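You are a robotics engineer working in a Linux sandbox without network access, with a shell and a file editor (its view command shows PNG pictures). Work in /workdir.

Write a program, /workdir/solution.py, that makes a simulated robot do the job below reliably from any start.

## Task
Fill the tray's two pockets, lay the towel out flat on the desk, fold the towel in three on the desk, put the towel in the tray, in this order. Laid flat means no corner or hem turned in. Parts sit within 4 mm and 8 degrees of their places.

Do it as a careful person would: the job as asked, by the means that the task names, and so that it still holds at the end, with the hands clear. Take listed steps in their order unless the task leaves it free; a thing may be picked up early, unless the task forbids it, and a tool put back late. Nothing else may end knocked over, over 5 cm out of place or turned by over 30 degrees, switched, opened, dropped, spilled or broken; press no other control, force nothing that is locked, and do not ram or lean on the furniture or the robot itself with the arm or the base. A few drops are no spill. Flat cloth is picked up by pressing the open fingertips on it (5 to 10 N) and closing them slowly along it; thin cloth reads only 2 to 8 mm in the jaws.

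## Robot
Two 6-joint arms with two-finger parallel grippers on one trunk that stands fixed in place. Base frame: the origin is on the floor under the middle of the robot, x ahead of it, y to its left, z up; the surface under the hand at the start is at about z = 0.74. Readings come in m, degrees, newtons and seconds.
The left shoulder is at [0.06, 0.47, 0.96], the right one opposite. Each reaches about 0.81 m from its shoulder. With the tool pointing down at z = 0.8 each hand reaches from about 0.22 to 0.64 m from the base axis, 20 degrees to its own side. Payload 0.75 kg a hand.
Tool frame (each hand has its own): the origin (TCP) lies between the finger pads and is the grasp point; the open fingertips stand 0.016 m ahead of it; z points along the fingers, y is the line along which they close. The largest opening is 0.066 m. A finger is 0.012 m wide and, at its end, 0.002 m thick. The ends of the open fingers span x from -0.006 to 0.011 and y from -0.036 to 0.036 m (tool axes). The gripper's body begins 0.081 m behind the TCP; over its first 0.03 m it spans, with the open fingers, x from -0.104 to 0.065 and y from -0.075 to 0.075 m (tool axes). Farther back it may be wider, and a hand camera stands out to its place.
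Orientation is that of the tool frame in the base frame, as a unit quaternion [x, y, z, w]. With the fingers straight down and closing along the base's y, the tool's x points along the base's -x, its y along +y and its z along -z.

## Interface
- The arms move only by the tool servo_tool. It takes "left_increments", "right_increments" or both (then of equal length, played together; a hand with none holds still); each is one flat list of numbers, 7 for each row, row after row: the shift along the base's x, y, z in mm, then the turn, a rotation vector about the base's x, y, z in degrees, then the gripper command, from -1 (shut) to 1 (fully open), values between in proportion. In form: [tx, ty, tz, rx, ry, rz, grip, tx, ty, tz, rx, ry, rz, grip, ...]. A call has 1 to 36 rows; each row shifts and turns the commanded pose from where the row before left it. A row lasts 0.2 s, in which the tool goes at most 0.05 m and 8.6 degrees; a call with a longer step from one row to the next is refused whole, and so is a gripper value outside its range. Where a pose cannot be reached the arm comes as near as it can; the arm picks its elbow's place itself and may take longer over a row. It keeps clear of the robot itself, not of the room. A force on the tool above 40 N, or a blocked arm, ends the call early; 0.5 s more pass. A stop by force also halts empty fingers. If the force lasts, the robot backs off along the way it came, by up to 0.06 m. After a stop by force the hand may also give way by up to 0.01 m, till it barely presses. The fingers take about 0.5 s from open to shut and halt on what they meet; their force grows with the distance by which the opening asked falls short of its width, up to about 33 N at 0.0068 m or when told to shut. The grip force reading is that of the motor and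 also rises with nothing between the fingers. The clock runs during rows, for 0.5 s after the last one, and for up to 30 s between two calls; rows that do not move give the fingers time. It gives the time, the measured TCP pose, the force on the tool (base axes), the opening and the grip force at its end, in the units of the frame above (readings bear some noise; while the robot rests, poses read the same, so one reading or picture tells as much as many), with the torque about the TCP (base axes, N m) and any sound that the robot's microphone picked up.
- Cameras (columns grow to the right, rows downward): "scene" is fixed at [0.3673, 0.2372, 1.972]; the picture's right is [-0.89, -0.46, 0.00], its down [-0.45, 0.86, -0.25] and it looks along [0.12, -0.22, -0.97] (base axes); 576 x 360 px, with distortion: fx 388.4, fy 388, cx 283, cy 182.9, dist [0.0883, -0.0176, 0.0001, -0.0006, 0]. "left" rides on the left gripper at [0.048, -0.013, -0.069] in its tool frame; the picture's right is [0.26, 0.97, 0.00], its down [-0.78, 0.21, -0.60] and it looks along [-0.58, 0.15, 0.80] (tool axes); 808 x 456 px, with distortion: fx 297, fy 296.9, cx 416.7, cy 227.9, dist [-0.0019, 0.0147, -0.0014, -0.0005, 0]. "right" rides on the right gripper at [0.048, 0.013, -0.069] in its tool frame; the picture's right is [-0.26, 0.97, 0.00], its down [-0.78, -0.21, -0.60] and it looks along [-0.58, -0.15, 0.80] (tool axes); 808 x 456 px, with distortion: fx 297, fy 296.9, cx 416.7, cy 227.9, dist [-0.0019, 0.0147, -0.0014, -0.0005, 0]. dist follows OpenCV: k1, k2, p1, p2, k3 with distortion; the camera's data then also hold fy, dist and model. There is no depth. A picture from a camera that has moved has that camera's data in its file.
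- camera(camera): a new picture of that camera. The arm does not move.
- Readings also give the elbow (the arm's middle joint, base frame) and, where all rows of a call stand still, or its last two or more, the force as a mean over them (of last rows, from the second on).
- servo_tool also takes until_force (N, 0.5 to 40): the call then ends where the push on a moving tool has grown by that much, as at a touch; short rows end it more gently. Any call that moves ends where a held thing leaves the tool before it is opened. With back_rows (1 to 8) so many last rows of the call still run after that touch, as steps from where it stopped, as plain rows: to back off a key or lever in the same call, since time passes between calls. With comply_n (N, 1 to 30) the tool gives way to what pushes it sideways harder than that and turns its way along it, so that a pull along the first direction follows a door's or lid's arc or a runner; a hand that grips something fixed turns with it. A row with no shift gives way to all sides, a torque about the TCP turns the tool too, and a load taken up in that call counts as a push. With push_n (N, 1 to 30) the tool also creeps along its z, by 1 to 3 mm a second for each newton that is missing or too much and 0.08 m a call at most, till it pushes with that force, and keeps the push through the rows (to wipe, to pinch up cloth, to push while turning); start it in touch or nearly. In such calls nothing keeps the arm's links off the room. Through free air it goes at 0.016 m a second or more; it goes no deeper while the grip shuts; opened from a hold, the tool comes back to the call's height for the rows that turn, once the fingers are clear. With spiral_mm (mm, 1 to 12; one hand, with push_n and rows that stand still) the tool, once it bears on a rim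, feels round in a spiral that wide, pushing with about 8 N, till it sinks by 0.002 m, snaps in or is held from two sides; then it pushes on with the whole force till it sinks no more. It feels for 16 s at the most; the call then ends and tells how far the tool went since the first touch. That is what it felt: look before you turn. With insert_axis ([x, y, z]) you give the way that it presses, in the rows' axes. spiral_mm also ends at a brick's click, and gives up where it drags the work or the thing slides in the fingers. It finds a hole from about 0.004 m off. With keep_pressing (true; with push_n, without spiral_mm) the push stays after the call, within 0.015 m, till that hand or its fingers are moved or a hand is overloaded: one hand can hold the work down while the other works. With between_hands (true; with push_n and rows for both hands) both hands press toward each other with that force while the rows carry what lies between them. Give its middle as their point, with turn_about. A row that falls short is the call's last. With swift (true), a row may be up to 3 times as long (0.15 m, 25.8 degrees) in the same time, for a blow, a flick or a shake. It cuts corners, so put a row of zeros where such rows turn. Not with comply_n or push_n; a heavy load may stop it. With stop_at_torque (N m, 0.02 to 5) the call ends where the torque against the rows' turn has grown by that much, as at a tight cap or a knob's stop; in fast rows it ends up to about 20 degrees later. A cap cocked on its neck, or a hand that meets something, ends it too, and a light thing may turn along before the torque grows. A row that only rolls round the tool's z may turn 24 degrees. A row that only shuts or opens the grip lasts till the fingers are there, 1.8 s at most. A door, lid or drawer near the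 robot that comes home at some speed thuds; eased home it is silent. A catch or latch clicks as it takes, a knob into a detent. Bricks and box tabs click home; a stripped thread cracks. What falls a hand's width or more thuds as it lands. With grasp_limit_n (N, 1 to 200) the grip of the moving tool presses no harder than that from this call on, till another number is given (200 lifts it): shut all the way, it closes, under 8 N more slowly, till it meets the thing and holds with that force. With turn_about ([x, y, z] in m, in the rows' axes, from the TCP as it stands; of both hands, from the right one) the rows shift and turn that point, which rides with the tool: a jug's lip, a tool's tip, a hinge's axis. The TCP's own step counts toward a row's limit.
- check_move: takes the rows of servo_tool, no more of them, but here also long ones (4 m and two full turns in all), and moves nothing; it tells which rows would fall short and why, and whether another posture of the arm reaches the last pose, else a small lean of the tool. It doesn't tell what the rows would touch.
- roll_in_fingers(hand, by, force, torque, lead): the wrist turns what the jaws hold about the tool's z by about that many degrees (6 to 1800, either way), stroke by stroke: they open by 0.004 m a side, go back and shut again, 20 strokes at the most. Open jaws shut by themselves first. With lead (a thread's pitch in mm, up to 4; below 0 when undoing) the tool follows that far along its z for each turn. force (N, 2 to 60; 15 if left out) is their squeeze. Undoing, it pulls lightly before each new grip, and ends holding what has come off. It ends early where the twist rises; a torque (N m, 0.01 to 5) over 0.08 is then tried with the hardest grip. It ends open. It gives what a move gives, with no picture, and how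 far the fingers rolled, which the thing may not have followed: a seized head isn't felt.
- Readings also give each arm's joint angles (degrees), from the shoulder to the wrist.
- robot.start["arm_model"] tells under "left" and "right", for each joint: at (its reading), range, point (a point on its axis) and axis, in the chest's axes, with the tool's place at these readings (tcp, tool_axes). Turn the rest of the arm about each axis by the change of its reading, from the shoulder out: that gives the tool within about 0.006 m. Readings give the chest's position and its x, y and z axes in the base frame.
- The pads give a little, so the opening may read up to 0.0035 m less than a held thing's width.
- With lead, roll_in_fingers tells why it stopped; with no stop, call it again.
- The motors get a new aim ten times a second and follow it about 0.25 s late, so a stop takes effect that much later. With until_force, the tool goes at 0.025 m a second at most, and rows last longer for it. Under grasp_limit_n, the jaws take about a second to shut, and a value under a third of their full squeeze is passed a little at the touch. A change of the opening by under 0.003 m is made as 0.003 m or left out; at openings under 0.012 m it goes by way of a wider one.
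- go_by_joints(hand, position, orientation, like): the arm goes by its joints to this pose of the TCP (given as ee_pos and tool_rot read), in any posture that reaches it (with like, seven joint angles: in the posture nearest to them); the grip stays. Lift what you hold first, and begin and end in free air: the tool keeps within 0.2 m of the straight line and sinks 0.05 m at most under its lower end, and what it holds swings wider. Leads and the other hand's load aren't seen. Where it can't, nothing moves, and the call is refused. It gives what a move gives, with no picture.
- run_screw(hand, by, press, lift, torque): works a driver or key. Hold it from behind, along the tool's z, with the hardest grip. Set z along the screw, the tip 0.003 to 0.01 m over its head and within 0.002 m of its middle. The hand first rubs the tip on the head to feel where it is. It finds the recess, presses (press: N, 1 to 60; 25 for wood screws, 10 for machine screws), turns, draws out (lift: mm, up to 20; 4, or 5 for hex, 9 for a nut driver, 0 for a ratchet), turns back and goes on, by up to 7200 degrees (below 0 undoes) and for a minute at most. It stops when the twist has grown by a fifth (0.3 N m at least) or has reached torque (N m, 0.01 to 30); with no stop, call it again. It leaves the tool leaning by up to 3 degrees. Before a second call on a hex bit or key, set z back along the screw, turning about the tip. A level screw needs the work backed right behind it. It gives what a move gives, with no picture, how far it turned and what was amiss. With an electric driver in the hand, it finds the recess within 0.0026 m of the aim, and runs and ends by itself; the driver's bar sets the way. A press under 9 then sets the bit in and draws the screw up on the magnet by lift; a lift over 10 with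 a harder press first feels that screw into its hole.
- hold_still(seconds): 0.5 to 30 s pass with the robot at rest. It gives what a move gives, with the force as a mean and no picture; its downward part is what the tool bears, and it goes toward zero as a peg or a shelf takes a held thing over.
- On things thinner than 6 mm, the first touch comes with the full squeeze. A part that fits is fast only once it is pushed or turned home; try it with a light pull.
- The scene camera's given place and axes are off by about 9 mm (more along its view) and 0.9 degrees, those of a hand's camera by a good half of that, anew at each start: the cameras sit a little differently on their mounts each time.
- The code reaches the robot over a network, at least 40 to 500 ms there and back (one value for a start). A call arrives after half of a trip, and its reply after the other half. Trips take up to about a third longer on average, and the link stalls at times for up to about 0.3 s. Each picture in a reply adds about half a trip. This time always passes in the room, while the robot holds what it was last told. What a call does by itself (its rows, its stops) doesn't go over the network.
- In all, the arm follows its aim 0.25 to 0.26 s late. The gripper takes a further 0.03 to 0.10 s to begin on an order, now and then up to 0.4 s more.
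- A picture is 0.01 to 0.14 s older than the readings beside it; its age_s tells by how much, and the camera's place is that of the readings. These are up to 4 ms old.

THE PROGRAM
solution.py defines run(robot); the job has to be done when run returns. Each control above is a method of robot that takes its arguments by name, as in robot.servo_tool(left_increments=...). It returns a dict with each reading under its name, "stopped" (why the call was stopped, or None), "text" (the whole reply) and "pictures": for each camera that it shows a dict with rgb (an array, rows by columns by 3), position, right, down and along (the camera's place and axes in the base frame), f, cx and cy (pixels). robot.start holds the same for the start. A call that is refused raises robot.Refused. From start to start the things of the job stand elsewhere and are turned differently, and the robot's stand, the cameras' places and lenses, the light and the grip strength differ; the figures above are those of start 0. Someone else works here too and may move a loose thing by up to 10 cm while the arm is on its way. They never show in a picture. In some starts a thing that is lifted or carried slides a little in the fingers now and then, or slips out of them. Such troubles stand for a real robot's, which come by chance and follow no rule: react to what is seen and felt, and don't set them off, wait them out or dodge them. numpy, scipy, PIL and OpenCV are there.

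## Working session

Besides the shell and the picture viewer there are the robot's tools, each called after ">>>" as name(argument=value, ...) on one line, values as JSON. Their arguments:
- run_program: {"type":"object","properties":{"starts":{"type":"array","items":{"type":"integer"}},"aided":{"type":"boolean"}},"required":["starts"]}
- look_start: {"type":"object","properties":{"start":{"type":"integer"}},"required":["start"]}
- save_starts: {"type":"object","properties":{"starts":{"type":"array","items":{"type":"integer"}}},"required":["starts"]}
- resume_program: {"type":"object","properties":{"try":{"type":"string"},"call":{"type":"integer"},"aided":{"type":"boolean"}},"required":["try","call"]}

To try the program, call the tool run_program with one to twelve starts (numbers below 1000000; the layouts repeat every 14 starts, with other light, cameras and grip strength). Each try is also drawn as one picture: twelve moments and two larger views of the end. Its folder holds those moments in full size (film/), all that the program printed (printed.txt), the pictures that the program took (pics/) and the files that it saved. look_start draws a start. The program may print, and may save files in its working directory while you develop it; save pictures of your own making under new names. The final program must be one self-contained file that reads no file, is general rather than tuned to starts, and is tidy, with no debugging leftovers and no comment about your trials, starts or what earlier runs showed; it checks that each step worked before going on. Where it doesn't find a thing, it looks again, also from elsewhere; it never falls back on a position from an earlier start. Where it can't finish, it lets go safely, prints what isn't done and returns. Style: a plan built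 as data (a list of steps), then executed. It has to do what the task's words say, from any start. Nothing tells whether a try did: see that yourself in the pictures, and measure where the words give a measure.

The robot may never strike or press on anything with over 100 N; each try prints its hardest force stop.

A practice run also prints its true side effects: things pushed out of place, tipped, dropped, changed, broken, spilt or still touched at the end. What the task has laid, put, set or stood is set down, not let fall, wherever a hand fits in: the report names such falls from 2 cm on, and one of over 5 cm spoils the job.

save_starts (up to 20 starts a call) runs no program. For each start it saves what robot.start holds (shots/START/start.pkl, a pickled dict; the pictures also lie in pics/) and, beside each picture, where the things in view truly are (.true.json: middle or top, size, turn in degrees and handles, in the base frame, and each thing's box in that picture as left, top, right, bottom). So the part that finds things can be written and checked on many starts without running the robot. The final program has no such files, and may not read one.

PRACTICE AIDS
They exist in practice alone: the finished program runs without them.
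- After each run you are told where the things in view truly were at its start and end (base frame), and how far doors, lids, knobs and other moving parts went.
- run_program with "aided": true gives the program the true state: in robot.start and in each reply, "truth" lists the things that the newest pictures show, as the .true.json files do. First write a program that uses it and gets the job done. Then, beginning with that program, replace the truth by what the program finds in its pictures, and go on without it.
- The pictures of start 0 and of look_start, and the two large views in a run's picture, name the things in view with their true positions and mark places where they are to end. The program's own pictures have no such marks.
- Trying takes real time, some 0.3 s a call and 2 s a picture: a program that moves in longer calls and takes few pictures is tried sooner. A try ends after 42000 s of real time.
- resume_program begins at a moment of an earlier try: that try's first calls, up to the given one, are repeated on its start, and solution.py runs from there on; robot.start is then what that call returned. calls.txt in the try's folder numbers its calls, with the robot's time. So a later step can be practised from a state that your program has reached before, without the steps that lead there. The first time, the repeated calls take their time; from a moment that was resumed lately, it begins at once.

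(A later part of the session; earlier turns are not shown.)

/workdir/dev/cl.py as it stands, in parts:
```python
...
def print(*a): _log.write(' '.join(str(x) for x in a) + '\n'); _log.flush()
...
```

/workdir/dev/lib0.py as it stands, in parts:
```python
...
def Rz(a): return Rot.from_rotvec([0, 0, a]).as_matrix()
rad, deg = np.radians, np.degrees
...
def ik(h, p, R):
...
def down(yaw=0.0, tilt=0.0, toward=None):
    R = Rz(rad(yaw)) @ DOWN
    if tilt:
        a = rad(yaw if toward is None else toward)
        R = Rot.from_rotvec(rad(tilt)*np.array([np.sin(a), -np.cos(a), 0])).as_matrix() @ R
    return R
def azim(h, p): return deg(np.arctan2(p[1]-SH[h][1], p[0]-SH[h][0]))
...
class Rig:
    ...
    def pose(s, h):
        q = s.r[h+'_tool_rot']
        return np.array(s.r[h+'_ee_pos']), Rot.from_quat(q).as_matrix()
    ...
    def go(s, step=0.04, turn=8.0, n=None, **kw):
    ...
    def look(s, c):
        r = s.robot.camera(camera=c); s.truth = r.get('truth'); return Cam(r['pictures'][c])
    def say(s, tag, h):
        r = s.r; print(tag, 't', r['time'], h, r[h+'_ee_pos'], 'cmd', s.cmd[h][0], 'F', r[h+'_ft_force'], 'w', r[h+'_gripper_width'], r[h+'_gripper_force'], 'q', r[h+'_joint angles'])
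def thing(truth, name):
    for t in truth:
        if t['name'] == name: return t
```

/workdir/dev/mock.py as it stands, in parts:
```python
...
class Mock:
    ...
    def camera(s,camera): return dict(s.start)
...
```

View /workdir/dev/v.png

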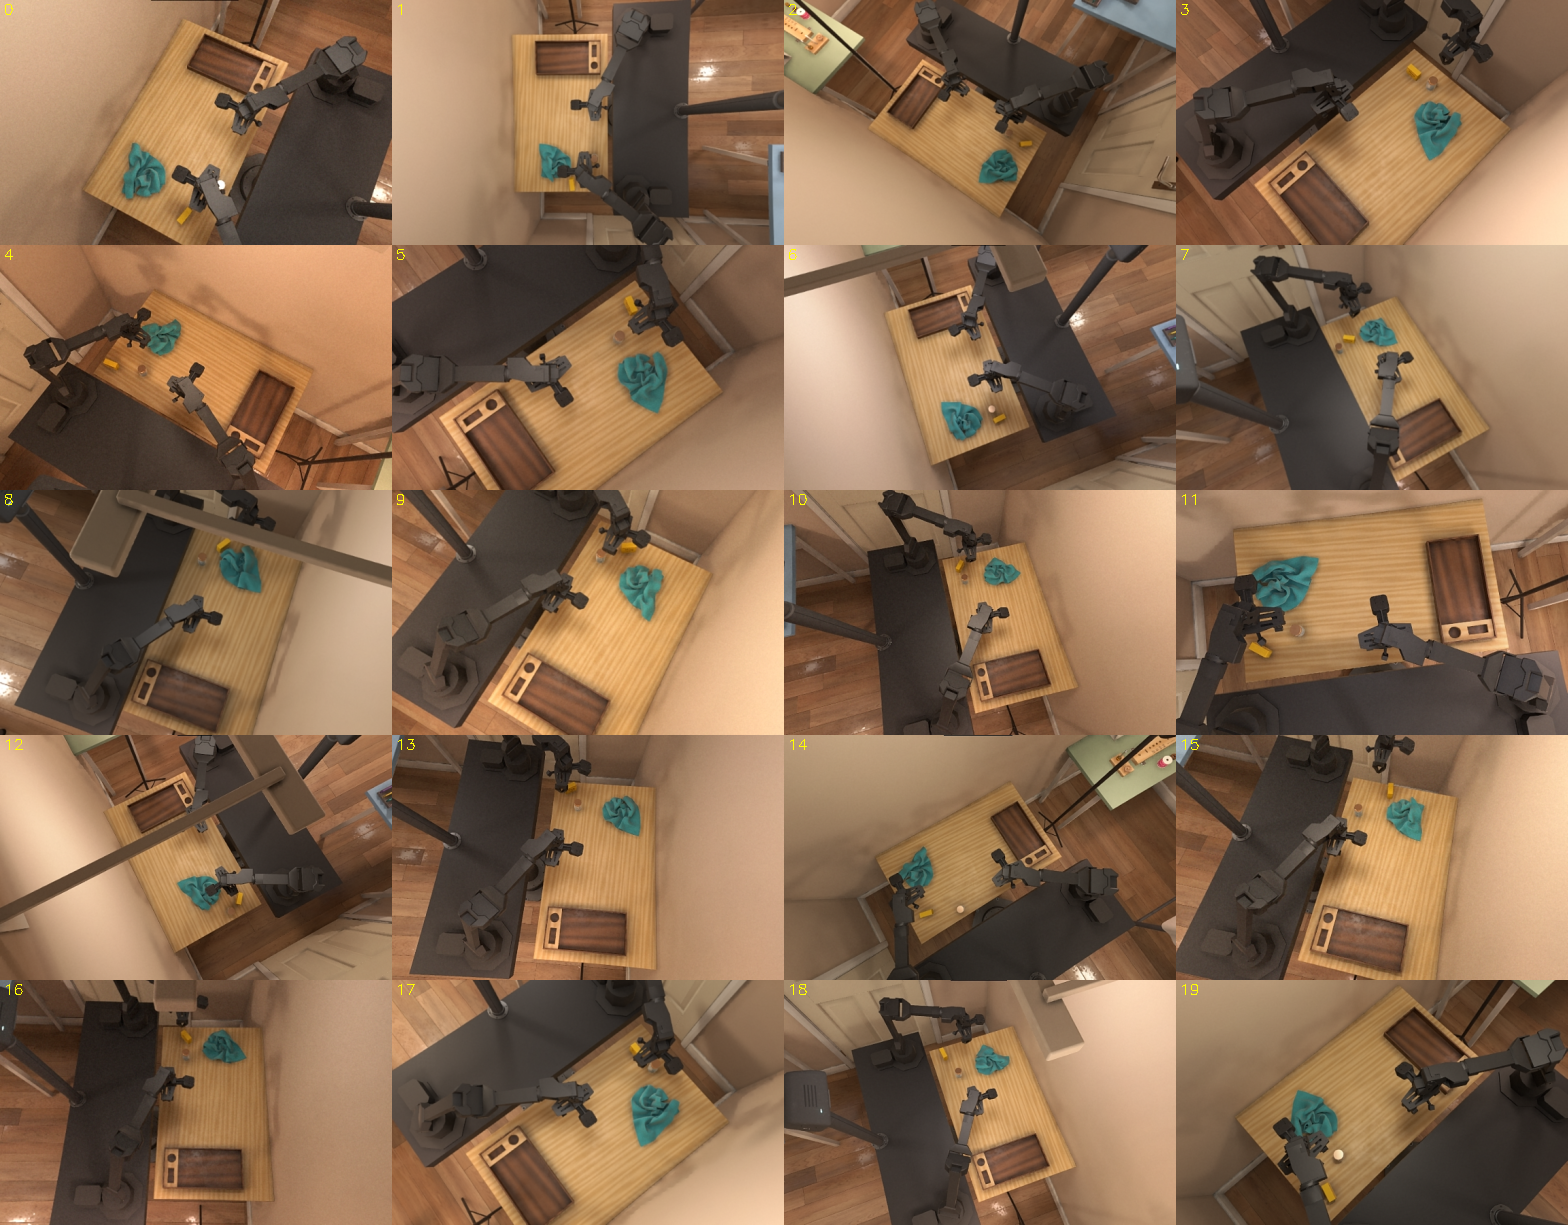

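```bash
cd /workdir && cat > dev/e6.py <<'EOF'
LOG = []
def shot(g, h, tag):
    r = g.robot.camera(camera=h); pic = dict(r['pictures'][h]); g.truth = r.get('truth')
    pic['rgb'] = cv2.imencode('.png', pic['rgb'])[1]
    LOG.append(dict(tag=tag, h=h, r={k: v for k, v in g.r.items() if k not in ('pictures', 'truth', 'text')}, pic=pic, truth=g.truth))
def true(g, name):
    t = thing(g.truth or [], name)
    if t is None: g.look('scene'); t = thing(g.truth, name)
    return t
def settle(g, h, p, tries=4, tol=0.0012):
    p = np.asarray(p, float)
    for i in range(tries):
        e = p - g.pose(h)[0]; print('     settle', h, (1000*e).round(1), 'lead', (1000*(g.cmd[h][0] - p)).round(1))
        if np.linalg.norm(e) < tol: break
        g.go(**{h: (g.cmd[h][0] + 0.8*e,)}, n=[2])
def near_yaw(h, p, yaw, pref=0):
    a = azim(h, p) + pref
    return a + (yaw - a + 90) % 180 - 90
def grab(g, h, name, tag):
    t = true(g, name); c = np.array(t['centre']); top = t['foot_top_z'][1]
    yaw = near_yaw(h, c, t['yaw']) if 'soap' in name else azim(h, c)
    R = down(yaw); zt = top - (0.008 if 'soap' in name else 0.016)
    g.go(**{h: [([*c[:2], 0.93], R, 1)]}, step=0.05); shot(g, h, tag + 'high')
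    g.go(**{h: [([*c[:2], top + 0.035],)]}); shot(g, h, tag + 'hover')
    t2 = true(g, name)
    if np.linalg.norm(np.array(t2['centre']) - c) > 0.004: print('MOVED', name, c, t2['centre']); return grab(g, h, name, tag)
    g.go(**{h: [([*c[:2], zt],)]}, step=0.02); settle(g, h, [*c[:2], zt]); shot(g, h, tag + 'around')
    g.go(**{h: [(None, None, -1), (None,)]}, n=[2, 3], grasp_limit_n=20); g.say(tag + 'shut', h); shot(g, h, tag + 'shut')
    print('  ', true(g, name))
    g.go(**{h: [(g.cmd[h][0] + [0, 0, 0.025],)]}, step=0.015); g.say(tag + 'lift', h); shot(g, h, tag + 'lift'); print('  ', true(g, name))
    return yaw, zt
def lower(g, h, z, tag, name):
    g.go(**{h: [([*g.cmd[h][0][:2], z],)]}, step=0.008); g.say(tag + 'down', h); shot(g, h, tag + 'down'); print('  ', true(g, name))
def leave(g, h, w):
    g.go(**{h: [(None, None, w), (None,), (g.cmd[h][0] + [0, 0, 0.08],)]}, n=[2, 1, 3])
def run(robot):
    try: main(robot)
    except Exception: print(traceback.format_exc())
    pickle.dump(LOG, open('log.pkl', 'wb'))
def main(robot):
    g = Rig(robot); g.truth = robot.start['truth']
    PL = ([0.26, 0.48, 1.08], down(0, -12), 1); PR = ([0.26, -0.48, 1.08], down(0, -12), 1)
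    g.go(left=PL, right=PR, step=0.05); shot(g, 'scene', 'survey'); shot(g, 'left', 'survey'); shot(g, 'right', 'survey')
    T = np.array(true(g, 'gift tray')['centre']); x, y = T[:2]
    L = [([0.30, 0.30, 1.05], -10, -15), ([0.33, 0.18, 0.95], 70, 0), ([0.55, 0.33, 0.95], 25, 0), ([0.38, 0.42, 0.95], -100, 0), ([0.45, 0.12, 0.97], -100, 10), ([0.36, -0.02, 0.95], -70, 18), ([0.52, 0.05, 0.88], -55, 30), ([0.3, 0.3, 1.0], -40, 0)]
    Rr = [([0.36, -0.12, 1.0], 85, 12), ([0.55, -0.12, 0.9], 20, 20), ([0.42, -0.1, 0.92], -70, 0), ([x - 0.02, y + 0.05, 0.95], -90, 0), ([x - 0.15, y, 1.02], 0, -10), ([x - 0.15, y + 0.03, 0.88], 0, 0), ([x - 0.15, y - 0.04, 0.87], 90, 0), ([x + 0.05, y - 0.05, 0.93], 140, 0)]
    for l, r in zip(L, Rr):
        g.go(left=(l[0], down(*l[1:])), right=(r[0], down(*r[1:])), step=0.05); shot(g, 'left', 'survey'); shot(g, 'right', 'survey')
    shot(g, 'scene', 'survey2')
    for name, k, dy in (('wrapped soap', 'soap', -0.038), ('bath salts jar', 'jar', 0.048)):
        g.go(right=([0.3, -0.3, 0.97], down(40)), step=0.05)
        yaw, zt = grab(g, 'left', name, k + 'L')
        M = np.array([0.34, 0.0]); yl = -110 if k == 'soap' else -60
        g.go(left=[([*g.cmd['left'][0][:2], zt + 0.1],), ([*M, zt + 0.1], down(yl)), ([*M, zt + 0.015],)]); settle(g, 'left', [*M, zt + 0.015], 2); shot(g, 'left', k + 'Lcarry')
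        lower(g, 'left', zt - 0.005, k + 'L', name); leave(g, 'left', 1); shot(g, 'left', k + 'Lleft'); print('  ', true(g, name))
        g.go(left=([0.3, 0.3, 0.97], down(-40)), step=0.05)
        yaw, zt = grab(g, 'right', name, k + 'R')
        T = np.array(true(g, 'gift tray')['centre']); Q = np.array([T[0] - 0.161, T[1] + dy]); yr = 90 if k == 'soap' else 20
        g.go(right=[([*Q + [0.03, 0.15], zt + 0.06], down(yr)), ([*Q, zt + 0.06],), ([*Q, zt + 0.04],)])
        for i in range(4):
            shot(g, 'right', k + 'over'); t = true(g, name); T = np.array(true(g, 'gift tray')['centre']); Q = np.array([T[0] - 0.161, T[1] + dy])
            e = np.r_[Q - t['centre'][:2], 0.778 - t['foot_top_z'][0]]; print('   over', (1000*e).round(1), t['yaw'], t['tilt'])
            dyaw = (90 - t['yaw'] + 90) % 180 - 90 if k == 'soap' else 0
            if np.linalg.norm(e[:2]) < 0.0015 and abs(dyaw) < 1.5: break
            p = g.pose('right')[0] + e
            g.go(right=(g.cmd['right'][0] + e, Rz(rad(dyaw)) @ g.cmd['right'][1]), n=[2]); settle(g, 'right', p, 2)
        lower(g, 'right', g.cmd['right'][0][2] - 0.018, k + 'mid', name)
        lower(g, 'right', g.cmd['right'][0][2] - 0.02, k + 'in', name)
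        leave(g, 'right', 0.35 if k == 'soap' else 0.75); shot(g, 'right', k + 'done'); print('DONE', true(g, name), true(g, 'gift tray'))
        g.go(right=([x - 0.15, y, 0.93], down(10), 1)); shot(g, 'right', k + 'check')
EOF
cat dev/lib0.py dev/cl.py dev/e6.py > solution.py; python - <<'EOF'
import sys; sys.path.insert(0,'/workdir/dev')
from lib0 import *
for x,y in((.395,-.335),(.495,-.385)):
  L = [([0.26, 0.48, 1.08],0,-12),([0.30, 0.30, 1.05], -10, -15), ([0.33, 0.18, 0.95], 70, 0), ([0.55, 0.33, 0.95], 25, 0), ([0.38, 0.42, 0.95], -100, 0), ([0.45, 0.12, 0.97], -100, 10), ([0.36, -0.02, 0.95], -70, 18), ([0.52, 0.05, 0.88], -55, 30), ([0.3, 0.3, 1.0], -40, 0)]
  Rr = [([0.26, -0.48, 1.08],0,-12),([0.36, -0.12, 1.0], 85, 12), ([0.55, -0.12, 0.9], 20, 20), ([0.42, -0.1, 0.92], -70, 0), ([x - 0.02, y + 0.05, 0.95], -90, 0), ([x - 0.15, y, 1.02], 0, -10), ([x - 0.15, y + 0.03, 0.88], 0, 0), ([x - 0.15, y - 0.04, 0.87], 90, 0), ([x + 0.05, y - 0.05, 0.93], 140, 0)]
  for l,r in zip(L,Rr):
    print([None if (q:=ik(h,a[0],down(*a[1:]))) is None else q.round().tolist() for h,a in (('left',l),('right',r))], np.linalg.norm(np.subtract(l[0],r[0])).round(2))
print(ik('left',[.34,0,.89],down(-110)), ik('right',[.34,0,.93],down(70)))
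EOF
```

```text
[[-2.0, -22.0, 109.0, -1.0, 105.0, -2.0], [-2.0, -22.0, 109.0, -1.0, 105.0, -2.0]] 0.96
[[32.0, -3.0, 97.0, 6.0, 100.0, 22.0], [46.0, 14.0, 84.0, 8.0, 73.0, -41.0]] 0.43
[[47.0, 10.0, 98.0, -0.0, 72.0, 117.0], [37.0, 41.0, 60.0, -7.0, 60.0, 20.0]] 0.38
[[16.0, 32.0, 64.0, -0.0, 84.0, 41.0], [46.0, 35.0, 65.0, 0.0, 80.0, 116.0]] 0.45
[[9.0, -3.0, 115.0, -0.0, 68.0, -91.0], [30.0, 5.0, 106.0, 0.0, 70.0, 120.0]] 0.71
[[39.0, 31.0, 62.0, 9.0, 82.0, -62.0], [32.0, -18.0, 117.0, 5.0, 90.0, 31.0]] 0.5
[[57.0, 34.0, 63.0, 4.0, 66.0, -14.0], [42.0, -9.0, 137.0, 0.0, 52.0, 42.0]] 0.32
[[40.0, 41.0, 68.0, 11.0, 43.0, -21.0], [27.0, -15.0, 146.0, 0.0, 49.0, -63.0]] 0.51
[[35.0, -11.0, 114.0, -0.0, 77.0, -5.0], [12.0, 11.0, 101.0, 0.0, 68.0, -128.0]] 0.7
[[-2.0, -22.0, 109.0, -1.0, 105.0, -2.0], [-2.0, -22.0, 109.0, -1.0, 105.0, -2.0]] 0.96
[[32.0, -3.0, 97.0, 6.0, 100.0, 22.0], [46.0, 14.0, 84.0, 8.0, 73.0, -41.0]] 0.43
[[47.0, 10.0, 98.0, -0.0, 72.0, 117.0], [37.0, 41.0, 60.0, -7.0, 60.0, 20.0]] 0.38
[[16.0, 32.0, 64.0, -0.0, 84.0, 41.0], [46.0, 35.0, 65.0, 0.0, 80.0, 116.0]] 0.45
[[9.0, -3.0, 115.0, -0.0, 68.0, -91.0], [18.0, 17.0, 88.0, 0.0, 75.0, 108.0]] 0.76
[[39.0, 31.0, 62.0, 9.0, 82.0, -62.0], [15.0, -5.0, 104.0, 3.0, 91.0, 15.0]] 0.52
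[[57.0, 34.0, 63.0, 4.0, 66.0, -14.0], [22.0, 1.0, 125.0, 0.0, 53.0, 22.0]] 0.34
[[40.0, 41.0, 68.0, 11.0, 43.0, -21.0], [9.0, -0.0, 130.0, 0.0, 51.0, -81.0]] 0.51
[[35.0, -11.0, 114.0, -0.0, 77.0, -5.0], [4.0, 28.0, 75.0, 0.0, 77.0, -136.0]] 0.78
[ 59.2159  43.7747  54.985   -0.      81.2403 -50.7841] [ 59.2159  42.704   49.271    0.      88.025  -10.7841]
```

>>> run_program(starts=[20,21,22,23,24,25,26,27,28,29,30,31], aided=true)

```text
start 20: the program ran to its end; ended at 124 s after 128 calls; force stops 0; side effects: none; picture: runs/009_start20/film.png
truly, at the start (base frame, m): bath salts jar middle [0.374, 0.338, 0.773], turned -149.0 degrees; wrapped soap middle [0.351, 0.402, 0.765], turned 5.0 degrees; towel middle [0.549, 0.338, 0.759], its own corners [[0.559, 0.407, 0.743], [0.448, 0.333, 0.743], [0.635, 0.192, 0.743], [0.592, 0.441, 0.753]], 32% lying open; desk top [0.499, 0.01, 0.74], turned -90.0 degrees; tray top [0.478, -0.335, 0.745], turned -90.0 degrees; gift tray middle [0.445, -0.335, 0.757], turned -90.0 degrees
truly, at the end (base frame, m): bath salts jar middle [0.284, -0.283, 0.778], turned 134.0 degrees; wrapped soap middle [0.285, -0.372, 0.779], turned -90.0 degrees; towel middle [0.549, 0.338, 0.759], its own corners [[0.559, 0.407, 0.743], [0.448, 0.333, 0.743], [0.635, 0.192, 0.743], [0.592, 0.441, 0.753]], 32% lying open; desk top [0.499, 0.01, 0.74], turned -90.0 degrees; tray top [0.478, -0.331, 0.745], turned -90.0 degrees; gift tray middle [0.445, -0.331, 0.757], turned -90.0 degrees

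start 21: the program ran to its end; ended at 129 s after 141 calls; force stops 0; side effects: none; picture: runs/009_start21/film.png
truly, at the start (base frame, m): bath salts jar middle [0.226, 0.287, 0.773], turned -133.0 degrees; wrapped soap middle [0.308, 0.324, 0.765], turned -34.0 degrees; towel middle [0.487, 0.305, 0.76], its own corners [[0.51, 0.372, 0.743], [0.387, 0.316, 0.743], [0.574, 0.177, 0.743], [0.484, 0.396, 0.76]], 29% lying open; desk top [0.449, 0.01, 0.74], turned -90.0 degrees; tray top [0.428, -0.335, 0.745], turned -90.0 degrees; gift tray middle [0.395, -0.335, 0.757], turned -90.0 degrees
truly, at the end (base frame, m): bath salts jar middle [0.243, -0.28, 0.778], turned 176.0 degrees; wrapped soap middle [0.242, -0.366, 0.77], turned -91.0 degrees; towel middle [0.487, 0.305, 0.76], its own corners [[0.51, 0.372, 0.743], [0.387, 0.316, 0.743], [0.574, 0.177, 0.743], [0.484, 0.396, 0.76]], 29% lying open; desk top [0.449, 0.01, 0.74], turned -90.0 degrees; tray top [0.436, -0.33, 0.745], turned -91.0 degrees; gift tray middle [0.403, -0.33, 0.757], turned -91.0 degrees

start 22: the program ran to its end; ended at 182 s after 126 calls; force stops 0; side effects: none; picture: runs/009_start22/film.png
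truly, at the start (base frame, m): bath salts jar middle [0.268, 0.32, 0.773], turned 138.0 degrees; wrapped soap middle [0.344, 0.433, 0.765], turned 58.0 degrees; towel middle [0.458, 0.356, 0.758], its own corners [[0.379, 0.374, 0.743], [0.361, 0.32, 0.744], [0.596, 0.259, 0.743], [0.465, 0.484, 0.743]], 33% lying open; desk top [0.449, 0.01, 0.74], turned -90.0 degrees; tray top [0.428, -0.335, 0.745], turned -90.0 degrees; gift tray middle [0.395, -0.335, 0.757], turned -90.0 degrees
truly, at the end (base frame, m): bath salts jar middle [0.227, -0.071, 0.761], turned 63.0 degrees; wrapped soap middle [0.235, -0.374, 0.77], turned -90.0 degrees; towel middle [0.458, 0.356, 0.758], its own corners [[0.378, 0.374, 0.743], [0.36, 0.32, 0.744], [0.596, 0.259, 0.743], [0.465, 0.484, 0.743]], 33% lying open; desk top [0.449, 0.01, 0.74], turned -90.0 degrees; tray top [0.428, -0.335, 0.745], turned -90.0 degrees; cork washer middle [0.411, -1.142, 0.766], turned -90.0 degrees; ribbon guide middle [0.457, -1.142, 0.785], turned 0.0 degrees; spindle block middle [0.455, -1.142, 0.756], turned -90.0 degrees

start 23: the program ran to its end; ended at 166 s after 134 calls; force stops 0; side effects: none; picture: runs/009_start23/film.png
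truly, at the start (base frame, m): bath salts jar middle [0.301, 0.316, 0.773], turned -104.0 degrees; wrapped soap middle [0.394, 0.422, 0.765], turned 32.0 degrees; towel middle [0.533, 0.283, 0.76], its own corners [[0.529, 0.35, 0.743], [0.438, 0.253, 0.743], [0.641, 0.15, 0.743], [0.583, 0.395, 0.754]], 30% lying open; desk top [0.499, 0.01, 0.74], turned -90.0 degrees; tray top [0.478, -0.335, 0.745], turned -90.0 degrees; gift tray middle [0.445, -0.335, 0.757], turned -90.0 degrees
truly, at the end (base frame, m): bath salts jar middle [0.287, -0.282, 0.778], turned -169.0 degrees; wrapped soap middle [0.284, -0.372, 0.779], turned -91.0 degrees; towel middle [0.533, 0.283, 0.76], its own corners [[0.529, 0.35, 0.743], [0.438, 0.253, 0.743], [0.641, 0.15, 0.743], [0.583, 0.395, 0.754]], 30% lying open; desk top [0.499, 0.01, 0.74], turned -90.0 degrees; tray top [0.479, -0.332, 0.745], turned -91.0 degrees; gift tray middle [0.446, -0.332, 0.757], turned -91.0 degrees

start 24: the program ran to its end; ended at 151 s after 137 calls; force stops 0; side effects: none; picture: runs/009_start24/film.png
truly, at the start (base frame, m): bath salts jar middle [0.319, 0.304, 0.773], turned -172.0 degrees; wrapped soap middle [0.308, 0.41, 0.765], turned 52.0 degrees; towel middle [0.553, 0.315, 0.76], its own corners [[0.515, 0.391, 0.743], [0.467, 0.261, 0.743], [0.699, 0.277, 0.744], [0.489, 0.382, 0.757]], 29% lying open; desk top [0.499, 0.01, 0.74], turned -90.0 degrees; tray top [0.478, -0.335, 0.745], turned -90.0 degrees; gift tray middle [0.445, -0.335, 0.757], turned -90.0 degrees
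truly, at the end (base frame, m): bath salts jar middle [0.272, -0.29, 0.785], turned 137.0 degrees; wrapped soap middle [0.285, -0.372, 0.77], turned -91.0 degrees; towel middle [0.553, 0.315, 0.76], its own corners [[0.515, 0.391, 0.743], [0.467, 0.261, 0.743], [0.699, 0.277, 0.744], [0.489, 0.382, 0.757]], 29% lying open; desk top [0.499, 0.01, 0.74], turned -90.0 degrees; tray top [0.479, -0.334, 0.745], turned -90.0 degrees; gift tray middle [0.446, -0.334, 0.757], turned -90.0 degrees

start 25: the program ran to its end; ended at 130 s after 130 calls; force stops 0; side effects: none; picture: runs/009_start25/film.png
truly, at the start (base frame, m): bath salts jar middle [0.365, 0.293, 0.773], turned -128.0 degrees; wrapped soap middle [0.312, 0.433, 0.765], turned -126.0 degrees; towel middle [0.551, 0.338, 0.759], its own corners [[0.57, 0.421, 0.743], [0.452, 0.333, 0.743], [0.64, 0.188, 0.743], [0.602, 0.444, 0.758]], 34% lying open; desk top [0.499, 0.01, 0.74], turned -90.0 degrees; tray top [0.478, -0.335, 0.745], turned -90.0 degrees; gift tray middle [0.445, -0.335, 0.757], turned -90.0 degrees
truly, at the end (base frame, m): bath salts jar middle [0.283, -0.286, 0.778], turned 163.0 degrees; wrapped soap middle [0.277, -0.372, 0.776], turned 90.0 degrees; towel middle [0.551, 0.338, 0.759], its own corners [[0.57, 0.421, 0.743], [0.452, 0.333, 0.743], [0.64, 0.188, 0.743], [0.602, 0.444, 0.758]], 34% lying open; desk top [0.499, 0.01, 0.74], turned -90.0 degrees; tray top [0.478, -0.335, 0.745], turned -90.0 degrees; gift tray middle [0.445, -0.335, 0.757], turned -90.0 degrees

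start 26: the program ran to its end; ended at 115 s after 86 calls; force stops 0; side effects: none; picture: runs/009_start26/film.png
truly, at the start (base frame, m): bath salts jar middle [0.39, 0.45, 0.773], turned 153.0 degrees; wrapped soap middle [0.309, 0.41, 0.765], turned 48.0 degrees; towel middle [0.478, 0.272, 0.758], its own corners [[0.472, 0.342, 0.743], [0.384, 0.241, 0.743], [0.595, 0.148, 0.743], [0.504, 0.384, 0.76]], 32% lying open; desk top [0.499, 0.01, 0.74], turned -90.0 degrees; tray top [0.478, -0.335, 0.745], turned -90.0 degrees; gift tray middle [0.445, -0.335, 0.757], turned -90.0 degrees
truly, at the end (base frame, m): wrapped soap middle [0.293, -0.37, 0.791], turned -90.0 degrees; towel middle [0.478, 0.272, 0.758], its own corners [[0.472, 0.342, 0.743], [0.384, 0.241, 0.743], [0.595, 0.148, 0.743], [0.504, 0.384, 0.76]], 32% lying open; desk top [0.499, 0.01, 0.74], turned -90.0 degrees; tray top [0.478, -0.335, 0.745], turned -90.0 degrees; gift tray middle [0.445, -0.335, 0.757], turned -90.0 degrees

start 27: the program ran to its end; ended at 149 s after 127 calls; force stops 0; side effects: none; picture: runs/009_start27/film.png
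truly, at the start (base frame, m): bath salts jar middle [0.398, 0.288, 0.773], turned 6.0 degrees; wrapped soap middle [0.343, 0.398, 0.765], turned 31.0 degrees; towel middle [0.648, 0.273, 0.759], its own corners [[0.644, 0.341, 0.743], [0.547, 0.255, 0.743], [0.753, 0.139, 0.743], [0.678, 0.385, 0.743]], 33% lying open; desk top [0.549, -0.04, 0.74], turned -90.0 degrees; tray top [0.528, -0.385, 0.745], turned -90.0 degrees; gift tray middle [0.495, -0.385, 0.757], turned -90.0 degrees
truly, at the end (base frame, m): bath salts jar middle [0.337, -0.336, 0.778], turned -66.0 degrees; wrapped soap middle [0.336, -0.422, 0.77], turned -91.0 degrees; towel middle [0.648, 0.273, 0.759], its own corners [[0.644, 0.341, 0.743], [0.547, 0.255, 0.743], [0.753, 0.139, 0.743], [0.678, 0.385, 0.743]], 33% lying open; desk top [0.549, -0.04, 0.74], turned -90.0 degrees; tray top [0.53, -0.385, 0.745], turned -90.0 degrees; gift tray middle [0.497, -0.385, 0.757], turned -90.0 degrees

start 28: the program ran to its end; ended at 125 s after 134 calls; force stops 0; side effects: none; picture: runs/009_start28/film.png
truly, at the start (base frame, m): bath salts jar middle [0.303, 0.163, 0.773], turned 178.0 degrees; wrapped soap middle [0.385, 0.344, 0.765], turned -104.0 degrees; towel middle [0.63, 0.278, 0.761], its own corners [[0.619, 0.344, 0.743], [0.543, 0.234, 0.743], [0.751, 0.171, 0.743], [0.646, 0.396, 0.76]], 29% lying open; desk top [0.549, -0.04, 0.74], turned -90.0 degrees; tray top [0.528, -0.385, 0.745], turned -90.0 degrees
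truly, at the end (base frame, m): bath salts jar middle [0.334, -0.336, 0.778], turned 134.0 degrees; wrapped soap middle [0.334, -0.423, 0.77], turned -89.0 degrees; towel middle [0.63, 0.278, 0.761], its own corners [[0.619, 0.344, 0.743], [0.543, 0.234, 0.743], [0.751, 0.171, 0.743], [0.646, 0.396, 0.76]], 29% lying open; desk top [0.549, -0.04, 0.74], turned -90.0 degrees; tray top [0.528, -0.385, 0.745], turned -90.0 degrees; gift tray middle [0.495, -0.385, 0.757], turned -90.0 degrees

start 29: the program ran to its end; ended at 172 s after 132 calls; force stops 0; side effects: none; picture: runs/009_start29/film.png
truly, at the start (base frame, m): bath salts jar middle [0.286, 0.282, 0.773], turned -143.0 degrees; wrapped soap middle [0.426, 0.446, 0.765], turned 98.0 degrees; towel middle [0.536, 0.324, 0.759], its own corners [[0.538, 0.388, 0.743], [0.437, 0.311, 0.743], [0.636, 0.196, 0.743], [0.548, 0.436, 0.765]], 30% lying open; desk top [0.499, 0.01, 0.74], turned -90.0 degrees; tray top [0.478, -0.335, 0.745], turned -90.0 degrees
truly, at the end (base frame, m): bath salts jar middle [0.285, -0.288, 0.778], turned 160.0 degrees; wrapped soap middle [0.278, -0.373, 0.776], turned 90.0 degrees; towel middle [0.536, 0.324, 0.759], its own corners [[0.538, 0.388, 0.743], [0.437, 0.311, 0.743], [0.636, 0.196, 0.743], [0.548, 0.436, 0.765]], 30% lying open; desk top [0.499, 0.01, 0.74], turned -90.0 degrees; tray top [0.478, -0.335, 0.745], turned -90.0 degrees; gift tray middle [0.445, -0.335, 0.757], turned -90.0 degrees

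start 30: the program ran to its end; ended at 127 s after 127 calls; force stops 0; side effects: none; picture: runs/009_start30/film.png
truly, at the start (base frame, m): bath salts jar middle [0.344, 0.301, 0.773], turned 113.0 degrees; wrapped soap middle [0.343, 0.421, 0.765], turned -51.0 degrees; towel middle [0.55, 0.368, 0.759], its own corners [[0.528, 0.442, 0.743], [0.452, 0.323, 0.743], [0.695, 0.3, 0.743], [0.498, 0.439, 0.76]], 31% lying open; desk top [0.499, 0.01, 0.74], turned -90.0 degrees; tray top [0.478, -0.335, 0.745], turned -90.0 degrees; gift tray middle [0.445, -0.335, 0.757], turned -90.0 degrees
truly, at the end (base frame, m): bath salts jar middle [0.284, -0.286, 0.778], turned 47.0 degrees; wrapped soap middle [0.285, -0.373, 0.77], turned -91.0 degrees; towel middle [0.55, 0.368, 0.759], its own corners [[0.528, 0.442, 0.743], [0.452, 0.323, 0.743], [0.695, 0.3, 0.743], [0.498, 0.439, 0.76]], 31% lying open; desk top [0.499, 0.01, 0.74], turned -90.0 degrees; tray top [0.478, -0.335, 0.745], turned -90.0 degrees; gift tray middle [0.445, -0.335, 0.757], turned -90.0 degrees

start 31: the program ran to its end; ended at 90 s after 76 calls; force stops 0; side effects: none; picture: runs/009_start31/film.png
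truly, at the start (base frame, m): bath salts jar middle [0.403, 0.402, 0.773], turned -59.0 degrees; wrapped soap middle [0.3, 0.389, 0.765], turned -1.0 degrees; towel middle [0.549, 0.274, 0.759], its own corners [[0.556, 0.348, 0.743], [0.448, 0.266, 0.743], [0.645, 0.129, 0.743], [0.597, 0.386, 0.757]], 33% lying open; desk top [0.499, 0.01, 0.74], turned -90.0 degrees; tray top [0.478, -0.335, 0.745], turned -90.0 degrees; gift tray middle [0.445, -0.335, 0.757], turned -90.0 degrees
truly, at the end (base frame, m): bath salts jar middle [0.403, 0.402, 0.773], turned -59.0 degrees; wrapped soap middle [0.284, -0.376, 0.779], turned -91.0 degrees; towel middle [0.549, 0.274, 0.759], its own corners [[0.556, 0.348, 0.743], [0.448, 0.266, 0.743], [0.645, 0.129, 0.743], [0.597, 0.386, 0.757]], 33% lying open; desk top [0.499, 0.01, 0.74], turned -90.0 degrees; tray top [0.478, -0.334, 0.745], turned -90.0 degrees; gift tray middle [0.445, -0.334, 0.757], turned -90.0 degrees
```

```bash
cd /workdir; cat > dev/lg.py <<'EOF'
import sys,re
for f in sys.argv[1:]:
    print('==',f)
    for l in open(f):
        l=l.rstrip()
        l=re.sub(r"'name': '[a-z ]*', ","",l); l=re.sub(r"'size': \[[^\]]*\], ","",l); l=re.sub(r", 'box': \[[^\]]*\]","",l); l=re.sub(r" q \[.*","",l); l=l.replace("'",""); l=re.sub(r' +',' ',l)
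        print(l[:200])
EOF
python dev/lg.py runs/009_start20/log.txt | head -75
```

```text
== runs/009_start20/log.txt
 settle left [ 2.2 1.7 -9.2] lead [0. 0. 0.]
 settle left [ 2.3 -0.6 -0.5] lead [ 1.8 1.4 -7.4]
 settle left [ 2.2 -0.6 0.6] lead [ 3.6 0.9 -7.8]
 settle left [ 2. -0.5 1.3] lead [ 5.4 0.4 -7.3]
soapLshut t 41.4 left [0.3506, 0.4024, 0.7805] cmd [0.358 0.402 0.7758] F [-5.9, 1.6, 4.4] w 0.0281 17.1
 {centre: [0.351, 0.402, 0.765], yaw: 4.0, tilt: 0, foot_top_z: [0.74, 0.79]}
soapLlift t 42.5 left [0.3472, 0.4032, 0.7984] cmd [0.358 0.402 0.8008] F [-1.2, 0.5, -6.2] w 0.0281 17.3
 {centre: [0.348, 0.404, 0.783], yaw: 4.0, tilt: 1, foot_top_z: [0.757, 0.809]}
 settle left [ 2.2 -1.1 -3. ] lead [0. 0. 0.]
 settle left [ 3.1 -2.4 3.2] lead [ 1.8 -0.9 -2.4]
soapLdown t 50.6 left [0.3404, -0.0026, 0.7832] cmd [ 0.3442 -0.0028 0.777 ] F [1.7, -1.8, 4.6] w 0.0276 19.0
 {centre: [0.343, -0.003, 0.766], yaw: -111.0, tilt: 2, foot_top_z: [0.74, 0.793]}
 {centre: [0.343, -0.002, 0.765], yaw: -112.0, tilt: 0, foot_top_z: [0.74, 0.79]}
 settle right [-3.1 4.2 -8.2] lead [0. 0. 0.]
 settle right [0.7 3.8 1.4] lead [-2.5 3.4 -6.6]
 settle right [0.5 1.5 2.4] lead [-1.9 6.4 -5.4]
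 settle right [ 0.7 -0.5 0.7] lead [-1.5 7.6 -3.5]
soapRshut t 65.5 right [0.3423, -0.0005, 0.7811] cmd [0.3415 0.0056 0.7785] F [-3.1, -4.8, 2.4] w 0.0281 18.9
 {centre: [0.342, -0.002, 0.765], yaw: -111.0, tilt: 0, foot_top_z: [0.74, 0.79]}
soapRlift t 66.5 right [0.3396, -0.0054, 0.7871] cmd [0.3415 0.0056 0.8035] F [-0.2, 0.7, -4.7] w 0.0281 18.4
 {centre: [0.339, -0.007, 0.771], yaw: -111.0, tilt: 2, foot_top_z: [0.745, 0.797]}
 over [ -1. 2. -14.] -88.0 1
 settle right [-0.5 1.2 -0.4] lead [ -1.6 0.4 -12.6]
 settle right [-0.1 1.4 0.9] lead [ -2. 1.4 -12.9]
 over [0. 0. 1.] -90.0 2
soapmiddown t 73.8 right [0.2851, -0.3712, 0.8037] cmd [ 0.2825 -0.3689 0.7904] F [1.5, -2.3, 5.5] w 0.0278 18.1
 {centre: [0.285, -0.373, 0.788], yaw: -90.0, tilt: 3, foot_top_z: [0.761, 0.815]}
soapindown t 75.1 right [0.2859, -0.3707, 0.7875] cmd [ 0.2825 -0.3689 0.7704] F [-3.5, -2.3, 23.5] w 0.0281 18.5
 {centre: [0.285, -0.372, 0.779], yaw: -90.0, tilt: 16, foot_top_z: [0.745, 0.813]}
DONE {centre: [0.285, -0.372, 0.779], yaw: -90.0, tilt: 16, foot_top_z: [0.745, 0.813]} {centre: [0.445, -0.331, 0.757], yaw: -90.0, tilt: 0, foot_top_z: [0.74, 0.774]}
 settle left [ 2.8 1.8 -8.7] lead [0. 0. 0.]
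 settle left [ 2.1 -0.2 -0.8] lead [ 2.2 1.4 -7. ]
 settle left [ 2.9 -0.6 2.5] lead [ 3.9 1.3 -7.6]
 settle left [ 1.6 -0.3 1.1] lead [ 6.2 0.8 -5.6]
jarLshut t 91.4 left [0.3822, 0.3318, 0.7912] cmd [0.3895 0.3326 0.7863] F [-4.9, 1.8, 2.2] w 0.0411 16.5
 {centre: [0.382, 0.332, 0.774], yaw: -149.0, tilt: 0, foot_top_z: [0.74, 0.807]}
jarLlift t 92.5 left [0.3787, 0.3336, 0.8068] cmd [0.3895 0.3326 0.8113] F [-0.9, -0.4, -6.2] w 0.0411 17.2
 {centre: [0.379, 0.334, 0.789], yaw: -149.0, tilt: 1, foot_top_z: [0.755, 0.824]}
 settle left [ 3.5 -0.8 -3.5] lead [0. 0. 0.]
 settle left [ 4.1 -1.7 3. ] lead [ 2.8 -0.6 -2.8]
jarLdown t 99.3 left [0.3402, -0.0025, 0.7924] cmd [ 0.3461 -0.002 0.786 ] F [2.5, -4.7, 9.0] w 0.0411 19.7
 {centre: [0.343, -0.002, 0.774], yaw: 175.0, tilt: 1, foot_top_z: [0.74, 0.808]}
 {centre: [0.343, -0.002, 0.774], yaw: 175.0, tilt: 0, foot_top_z: [0.74, 0.807]}
 settle right [ 0.9 1.6 -9.5] lead [0. 0. 0.]
 settle right [1.4 1.9 0.5] lead [ 0.7 1.3 -7.6]
 settle right [1.4 2.5 3.6] lead [ 1.8 2.8 -7.2]
 settle right [0.1 0.2 1.4] lead [ 3. 4.8 -4.3]
jarRshut t 114.5 right [0.3435, -0.0021, 0.791] cmd [0.346 0.003 0.7878] F [-4.8, -7.6, 0.7] w 0.0413 17.5
 {centre: [0.343, -0.002, 0.774], yaw: 175.0, tilt: 0, foot_top_z: [0.74, 0.807]}
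jarRlift t 115.5 right [0.3414, -0.0059, 0.7967] cmd [0.346 0.003 0.8128] F [0.2, 0.5, -5.3] w 0.0413 17.7
 {centre: [0.341, -0.006, 0.779], yaw: 176.0, tilt: 2, foot_top_z: [0.745, 0.814]}
 over [ 1. 1. -13.] 134.0 1
jarmiddown t 119.5 right [0.2831, -0.2833, 0.826] cmd [ 0.284 -0.283 0.813] F [0.6, 0.7, 2.2] w 0.0411 19.6
 {centre: [0.283, -0.283, 0.808], yaw: 134.0, tilt: 1, foot_top_z: [0.774, 0.842]}
jarindown t 120.8 right [0.284, -0.2827, 0.8059] cmd [ 0.284 -0.283 0.793] F [-0.4, 1.8, 1.6] w 0.0411 19.7
 {centre: [0.284, -0.282, 0.788], yaw: 134.0, tilt: 1, foot_top_z: [0.754, 0.822]}
DONE {centre: [0.284, -0.283, 0.778], yaw: 134.0, tilt: 0, foot_top_z: [0.745, 0.812]} {centre: [0.445, -0.331, 0.757], yaw: -90.0, tilt: 0, foot_top_z: [0.74, 0.774]}
```

```bash
cd /workdir && python dev/lg.py runs/009_start22/log.txt | grep -v settle | tail -32 | head -22; for s in 26 31; do tail -4 runs/009_start$s/log.txt; done; grep -l MOVED runs/009*/log.txt; grep -h stopped runs/009*/log.txt
```

```text
 over [-1. -1. 1.] -90.0 3
soapmiddown t 104.0 right [0.2349, -0.3744, 0.8067] cmd [ 0.234 -0.375 0.793] F [0.9, 1.4, 3.0] w 0.0276 17.3
 {centre: [0.235, -0.374, 0.787], yaw: -89.0, tilt: 1, foot_top_z: [0.761, 0.812]}
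soapindown t 106.2 right [0.2354, -0.3744, 0.7883] cmd [ 0.234 -0.375 0.773] F [-4.1, -0.2, 20.3] w 0.0279 18.2
 {centre: [0.235, -0.374, 0.77], yaw: -90.0, tilt: 0, foot_top_z: [0.745, 0.795]}
DONE {centre: [0.235, -0.374, 0.77], yaw: -90.0, tilt: 0, foot_top_z: [0.745, 0.795]} {centre: [0.395, -0.335, 0.757], yaw: -90.0, tilt: 0, foot_top_z: [0.74, 0.774]}
jarLshut t 126.7 left [0.2658, 0.3201, 0.7895] cmd [0.2694 0.3201 0.7843] F [1.0, 0.0, 0.7] w 0.0411 18.3
 {centre: [0.267, 0.32, 0.774], yaw: 138.0, tilt: 0, foot_top_z: [0.74, 0.807]}
jarLlift t 128.7 left [0.2603, 0.3243, 0.8092] cmd [0.2694 0.3201 0.8093] F [-0.1, 0.6, -6.3] w 0.0411 18.0
 {centre: [0.262, 0.324, 0.793], yaw: 138.0, tilt: 1, foot_top_z: [0.759, 0.827]}
jarLdown t 138.1 left [0.3403, -0.0013, 0.7894] cmd [ 0.3428 -0.0044 0.786 ] F [-3.2, 4.8, 7.8] w 0.0408 17.2
 {centre: [0.342, -0.004, 0.774], yaw: 111.0, tilt: 1, foot_top_z: [0.74, 0.807]}
 short left [0.3371 0.004 0.8475] [ 0.3428 -0.0044 0.866 ]
 {centre: [0.342, -0.004, 0.774], yaw: 111.0, tilt: 0, foot_top_z: [0.74, 0.807]}
jarRshut t 158.3 right [0.3411, -0.0031, 0.7912] cmd [0.3407 0.0031 0.7877] F [-5.0, -7.6, 2.0] w 0.0417 18.1
 {centre: [0.337, 0.0, 0.774], yaw: 113.0, tilt: 0, foot_top_z: [0.74, 0.807]}
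 short right [ 0.3379 -0.0078 0.7961] [0.3407 0.0031 0.8127]
jarRlift t 160.2 right [0.3379, -0.0078, 0.7961] cmd [0.3407 0.0031 0.8127] F [1.0, -0.7, -5.0] w 0.0417 18.1
 {centre: [0.333, -0.006, 0.779], yaw: 113.0, tilt: 1, foot_top_z: [0.745, 0.813]}
 stopped: stopped in row 7 (right hand): the held thing left the tool; the commanded pose is now the measured one
 over [ 7. -216. 46.] 63.0 90
 over [ 7. -216. 46.] 63.0 90
    t = true(g, name); c = np.array(t['centre']); top = t['foot_top_z'][1]
                                    ~^^^^^^^^^^
TypeError: 'NoneType' object is not subscriptable

    t = true(g, name); c = np.array(t['centre']); top = t['foot_top_z'][1]
                                    ~^^^^^^^^^^
TypeError: 'NoneType' object is not subscriptable

runs/009_start21/log.txt
runs/009_start23/log.txt
runs/009_start24/log.txt
runs/009_start28/log.txt
  stopped: stopped in row 7 (right hand): the held thing left the tool; the commanded pose is now the measured one
```

```bash
cd /workdir
cat > dev/fr.py <<'EOF'
import sys; sys.path.insert(0,'/workdir/dev')
from lib0 import *
for s in (20,22,25,27,29):
    log=pickle.load(open(f'runs/009_start{s}/log.pkl','rb'))
    x,y={20:(.445,-.335),22:(.395,-.335),25:(.445,-.335),27:(.495,-.385),29:(.445,-.335)}[s]
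    L = [([0.26, 0.48, 1.08],0,-12),([0.30, 0.30, 1.05], -10, -15), ([0.33, 0.18, 0.95], 70, 0), ([0.55, 0.33, 0.95], 25, 0), ([0.38, 0.42, 0.95], -100, 0), ([0.45, 0.12, 0.97], -100, 10), ([0.36, -0.02, 0.95], -70, 18), ([0.52, 0.05, 0.88], -55, 30), ([0.3, 0.3, 1.0], -40, 0)]
    Rr = [([0.26, -0.48, 1.08],0,-12),([0.36, -0.12, 1.0], 85, 12), ([0.55, -0.12, 0.9], 20, 20), ([0.42, -0.1, 0.92], -70, 0), ([x - 0.02, y + 0.05, 0.95], -90, 0), ([x - 0.15, y, 1.02], 0, -10), ([x - 0.15, y + 0.03, 0.88], 0, 0), ([x - 0.15, y - 0.04, 0.87], 90, 0), ([x + 0.05, y - 0.05, 0.93], 140, 0)]
    for h,W in (('left',L),('right',Rr)):
        V=[l for l in log if l['tag']=='survey' and l['h']==h]; E=[];D=[]
        for i in range(1,9):
            a,b=W[i-1],W[i]; Ra,Rb=down(*a[1:]),down(*b[1:])
            qc=ik(h,b[0],Rb); qp=ik(h,np.array(b[0])*.85+np.array(a[0])*.15,Rot.from_rotvec(.15*Rot.from_matrix(Ra@Rb.T).as_rotvec()).as_matrix()@Rb)
            r=V[i]['r']; q=ik(h,r[h+'_ee_pos'],Rot.from_quat(r[h+'_tool_rot']).as_matrix())
            E.append(qc-q);D.append(qc-qp)
            if s==20: print(h,i,'move',(qc-qp).round(1),'lag',(qc-q).round(2), 'jr',(np.array(r[h+'_joint angles'])[[0,1,3,4,5,6]]-q).round(2))
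        E,D=np.array(E),np.array(D)
        print(s,h,'pos',np.array([E[D[:,j]>.7,j].mean() if (D[:,j]>.7).any() else np.nan for j in range(6)]).round(2),'neg',np.array([E[D[:,j]<-.7,j].mean() if (D[:,j]<-.7).any() else np.nan for j in range(6)]).round(2))
EOF
python dev/fr.py
```

```text
left 1 move [ 3.6  3.9 -3.4  0.7 -0.3  2.1] lag [ 0.56  0.79 -0.57 -0.15 -0.14  0.25] jr [-0.05 -0.   -0.    0.    0.05 -0.16]
left 2 move [ 2.5  3.2 -1.4 -2.4 -2.7 15.1] lag [-0.31  0.25 -0.31  1.26 -1.17 -0.59] jr [-0.06 -0.03  0.    0.06 -0.   -0.04]
left 3 move [ -3.6   5.4  -9.1   0.    3.7 -10.4] lag [-0.28  1.29 -2.65  0.26  1.35 -0.72] jr [-0.03  0.04 -0.12 -0.04  0.08  0.03]
left 4 move [ -1.5  -4.9   5.9   0.   -1.  -20.3] lag [ 0.18 -1.1   1.57 -1.09 -2.44  0.38] jr [-0.   -0.09 -0.01  0.01  0.03 -0.1 ]
left 5 move [  2.9   7.3 -12.4   1.    4.    3.4] lag [ 0.46 -0.39 -0.18 -0.92 -1.    0.53] jr [-0.02  0.13 -0.11  0.02  0.14 -0.03]
left 6 move [ 2.9  1.3 -1.4 -1.6 -1.6  7.8] lag [ 0.01 -0.16 -0.11 -0.9  -0.71  0.63] jr [-0.05  0.04 -0.14  0.08  0.24 -0.14]
left 7 move [-2.4  2.  -1.   1.4 -2.6 -1.2] lag [ 0.15  0.42 -1.4  -1.72 -0.33  1.3 ] jr [ 0.02 -0.03  0.1  -0.06 -0.05  0.1 ]
left 8 move [-1.4 -7.   3.9 -1.   7.6  1.1] lag [-0.23 -0.05  0.48 -0.82 -0.33  0.29] jr [-0.04  0.   -0.02  0.08  0.01 -0.12]
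20 left pos [ 0.18  0.37  1.03 -0.93  0.01  0.22] neg [-0.05 -0.58 -0.87 -0.15 -1.16  0.32]
right 1 move [  3.1   8.1  -8.4   1.3  -2.4 -10.1] lag [ 1.26 -0.21  0.85 -1.62 -2.68  0.56] jr [ 0.    0.02  0.03 -0.06 -0.04  0.  ]
right 2 move [-0.8  5.7 -7.  -3.   0.9 10. ] lag [ 0.01  0.81 -1.14 -1.5  -0.16  1.34] jr [ 0.02  0.    0.07  0.04  0.   -0.11]
right 3 move [ 0.6 -1.6  2.2  3.   0.9 13.4] lag [ 0.07 -1.37  0.9   1.39 -0.83 -0.22] jr [-0.02 -0.03 -0.01  0.09 -0.05 -0.  ]
right 4 move [-3.4 -2.5  2.8  0.  -0.2 -0.4] lag [-0.97 -0.81  1.24  1.53 -1.31 -1.41] jr [ 0.05 -0.01  0.03  0.03  0.01 -0.09]
right 5 move [  0.6  -3.2   1.4  -0.3   3.3 -12.7] lag [ 0.78 -0.42  1.62 -0.69 -0.96  0.06] jr [ 0.09 -0.04  0.01 -0.05  0.   -0.05]
right 6 move [ 1.3  2.2  2.3 -1.  -5.8  1.8] lag [ 1.08  1.61  0.48 -0.94 -1.16  1.28] jr [ 0.01  0.06 -0.08  0.06  0.04 -0.09]
right 7 move [ -2.2  -0.5   0.9   0.   -0.4 -15.7] lag [ 0.59 -0.1   2.25 -1.6  -4.09  1.39] jr [-0.03  0.04  0.04  0.    0.07 -0.02]
right 8 move [-1.   4.6 -8.8  0.   4.2 -8.5] lag [-0.41 -0.96  2.53  0.21 -4.53 -0.6 ] jr [-0.07 -0.07  0.13  0.11 -0.11 -0.05]
20 right pos [ 1.17  0.31  1.3  -0.11 -1.62  0.8 ] neg [-0.2  -0.87  0.75 -1.22 -1.92  0.35]
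22 left pos [ 0.26  0.13  1.08 -0.45 -0.39  0.25] neg [-0.16 -0.55 -0.76 -0.09 -0.64 -0.12]
22 right pos [ 1.18  0.62  1.35 -0.02 -1.37  1.08] neg [ 0.08 -0.41  0.39 -1.12 -2.2   0.71]
25 left pos [ 0.03  0.2   1.12 -0.72 -0.48  0.36] neg [ 0.03 -0.79 -0.66 -0.44 -1.    0.26]
25 right pos [ 1.18  0.27  0.99 -0.05 -1.23  1.29] neg [ 0.03 -0.72  0.47 -1.25 -1.85  0.42]
27 left pos [ 0.07  0.02  1.12 -0.56 -0.6   0.14] neg [-0.36 -0.62 -0.61 -0.3  -0.78 -0.06]
27 right pos [ 0.62  0.4   0.78  0.09 -1.26  0.96] neg [-0.27 -0.79  0.15 -1.34 -1.38 -0.36]
29 left pos [ 0.13  0.1   1.08 -0.63 -0.42  0.29] neg [-0.13 -0.84 -0.45 -0.35 -1.15 -0.01]
29 right pos [ 1.03  0.57  0.96  0.08 -1.46  1.04] neg [-0.14 -0.54  0.27 -1.46 -1.87  0.34]
```

```bash
cd /workdir && cat > dev/ds.py <<'EOF'
import pickle, cv2, numpy as np, os
def load(run):
    L=pickle.load(open(f'/workdir/runs/{run}/log.pkl','rb'))
    for l in L: l['pic']['rgb']=cv2.imdecode(l['pic']['rgb'],1)
    return L
def sheet(ims,cols,sc=1.0,labels=None,out='/workdir/dev/v.png'):
    ims=[cv2.resize(np.ascontiguousarray(i[...,::-1]),None,fx=sc,fy=sc,interpolation=cv2.INTER_AREA if sc<1 else cv2.INTER_CUBIC) for i in ims]
    H=max(i.shape[0] for i in ims);W=max(i.shape[1] for i in ims)
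    ims=[cv2.copyMakeBorder(i,0,H-i.shape[0],0,W-i.shape[1],cv2.BORDER_CONSTANT) for i in ims]
    if labels:
        for i,t in zip(ims,labels): cv2.putText(i,str(t),(3,12),0,.42,(0,255,255),1)
    while len(ims)%cols: ims.append(ims[0]*0)
    cv2.imwrite(out,np.vstack([np.hstack(ims[i:i+cols]) for i in range(0,len(ims),cols)]))
EOF
python - <<'EOF'
import sys; sys.path.insert(0,'/workdir/dev')
from ds import *
L=load('009_start30'); D={l['tag']:l for l in L}
tags=['soapLhigh','soapLhover','soapLlift','soapRover','soapdone','jarLhigh','jarLhover','jarLlift','jarRover','jarcheck']
tags=['soapLhigh','soapLhover','soapRlift','soapover','soapcheck','soapindown','jarLhigh','jarLhover','jarRlift','jarover','jarindown','jarcheck']
sheet([D[t]['pic']['rgb'][:400,100:740] for t in tags],3,.8,tags)
EOF
```

```text
(no output)
```

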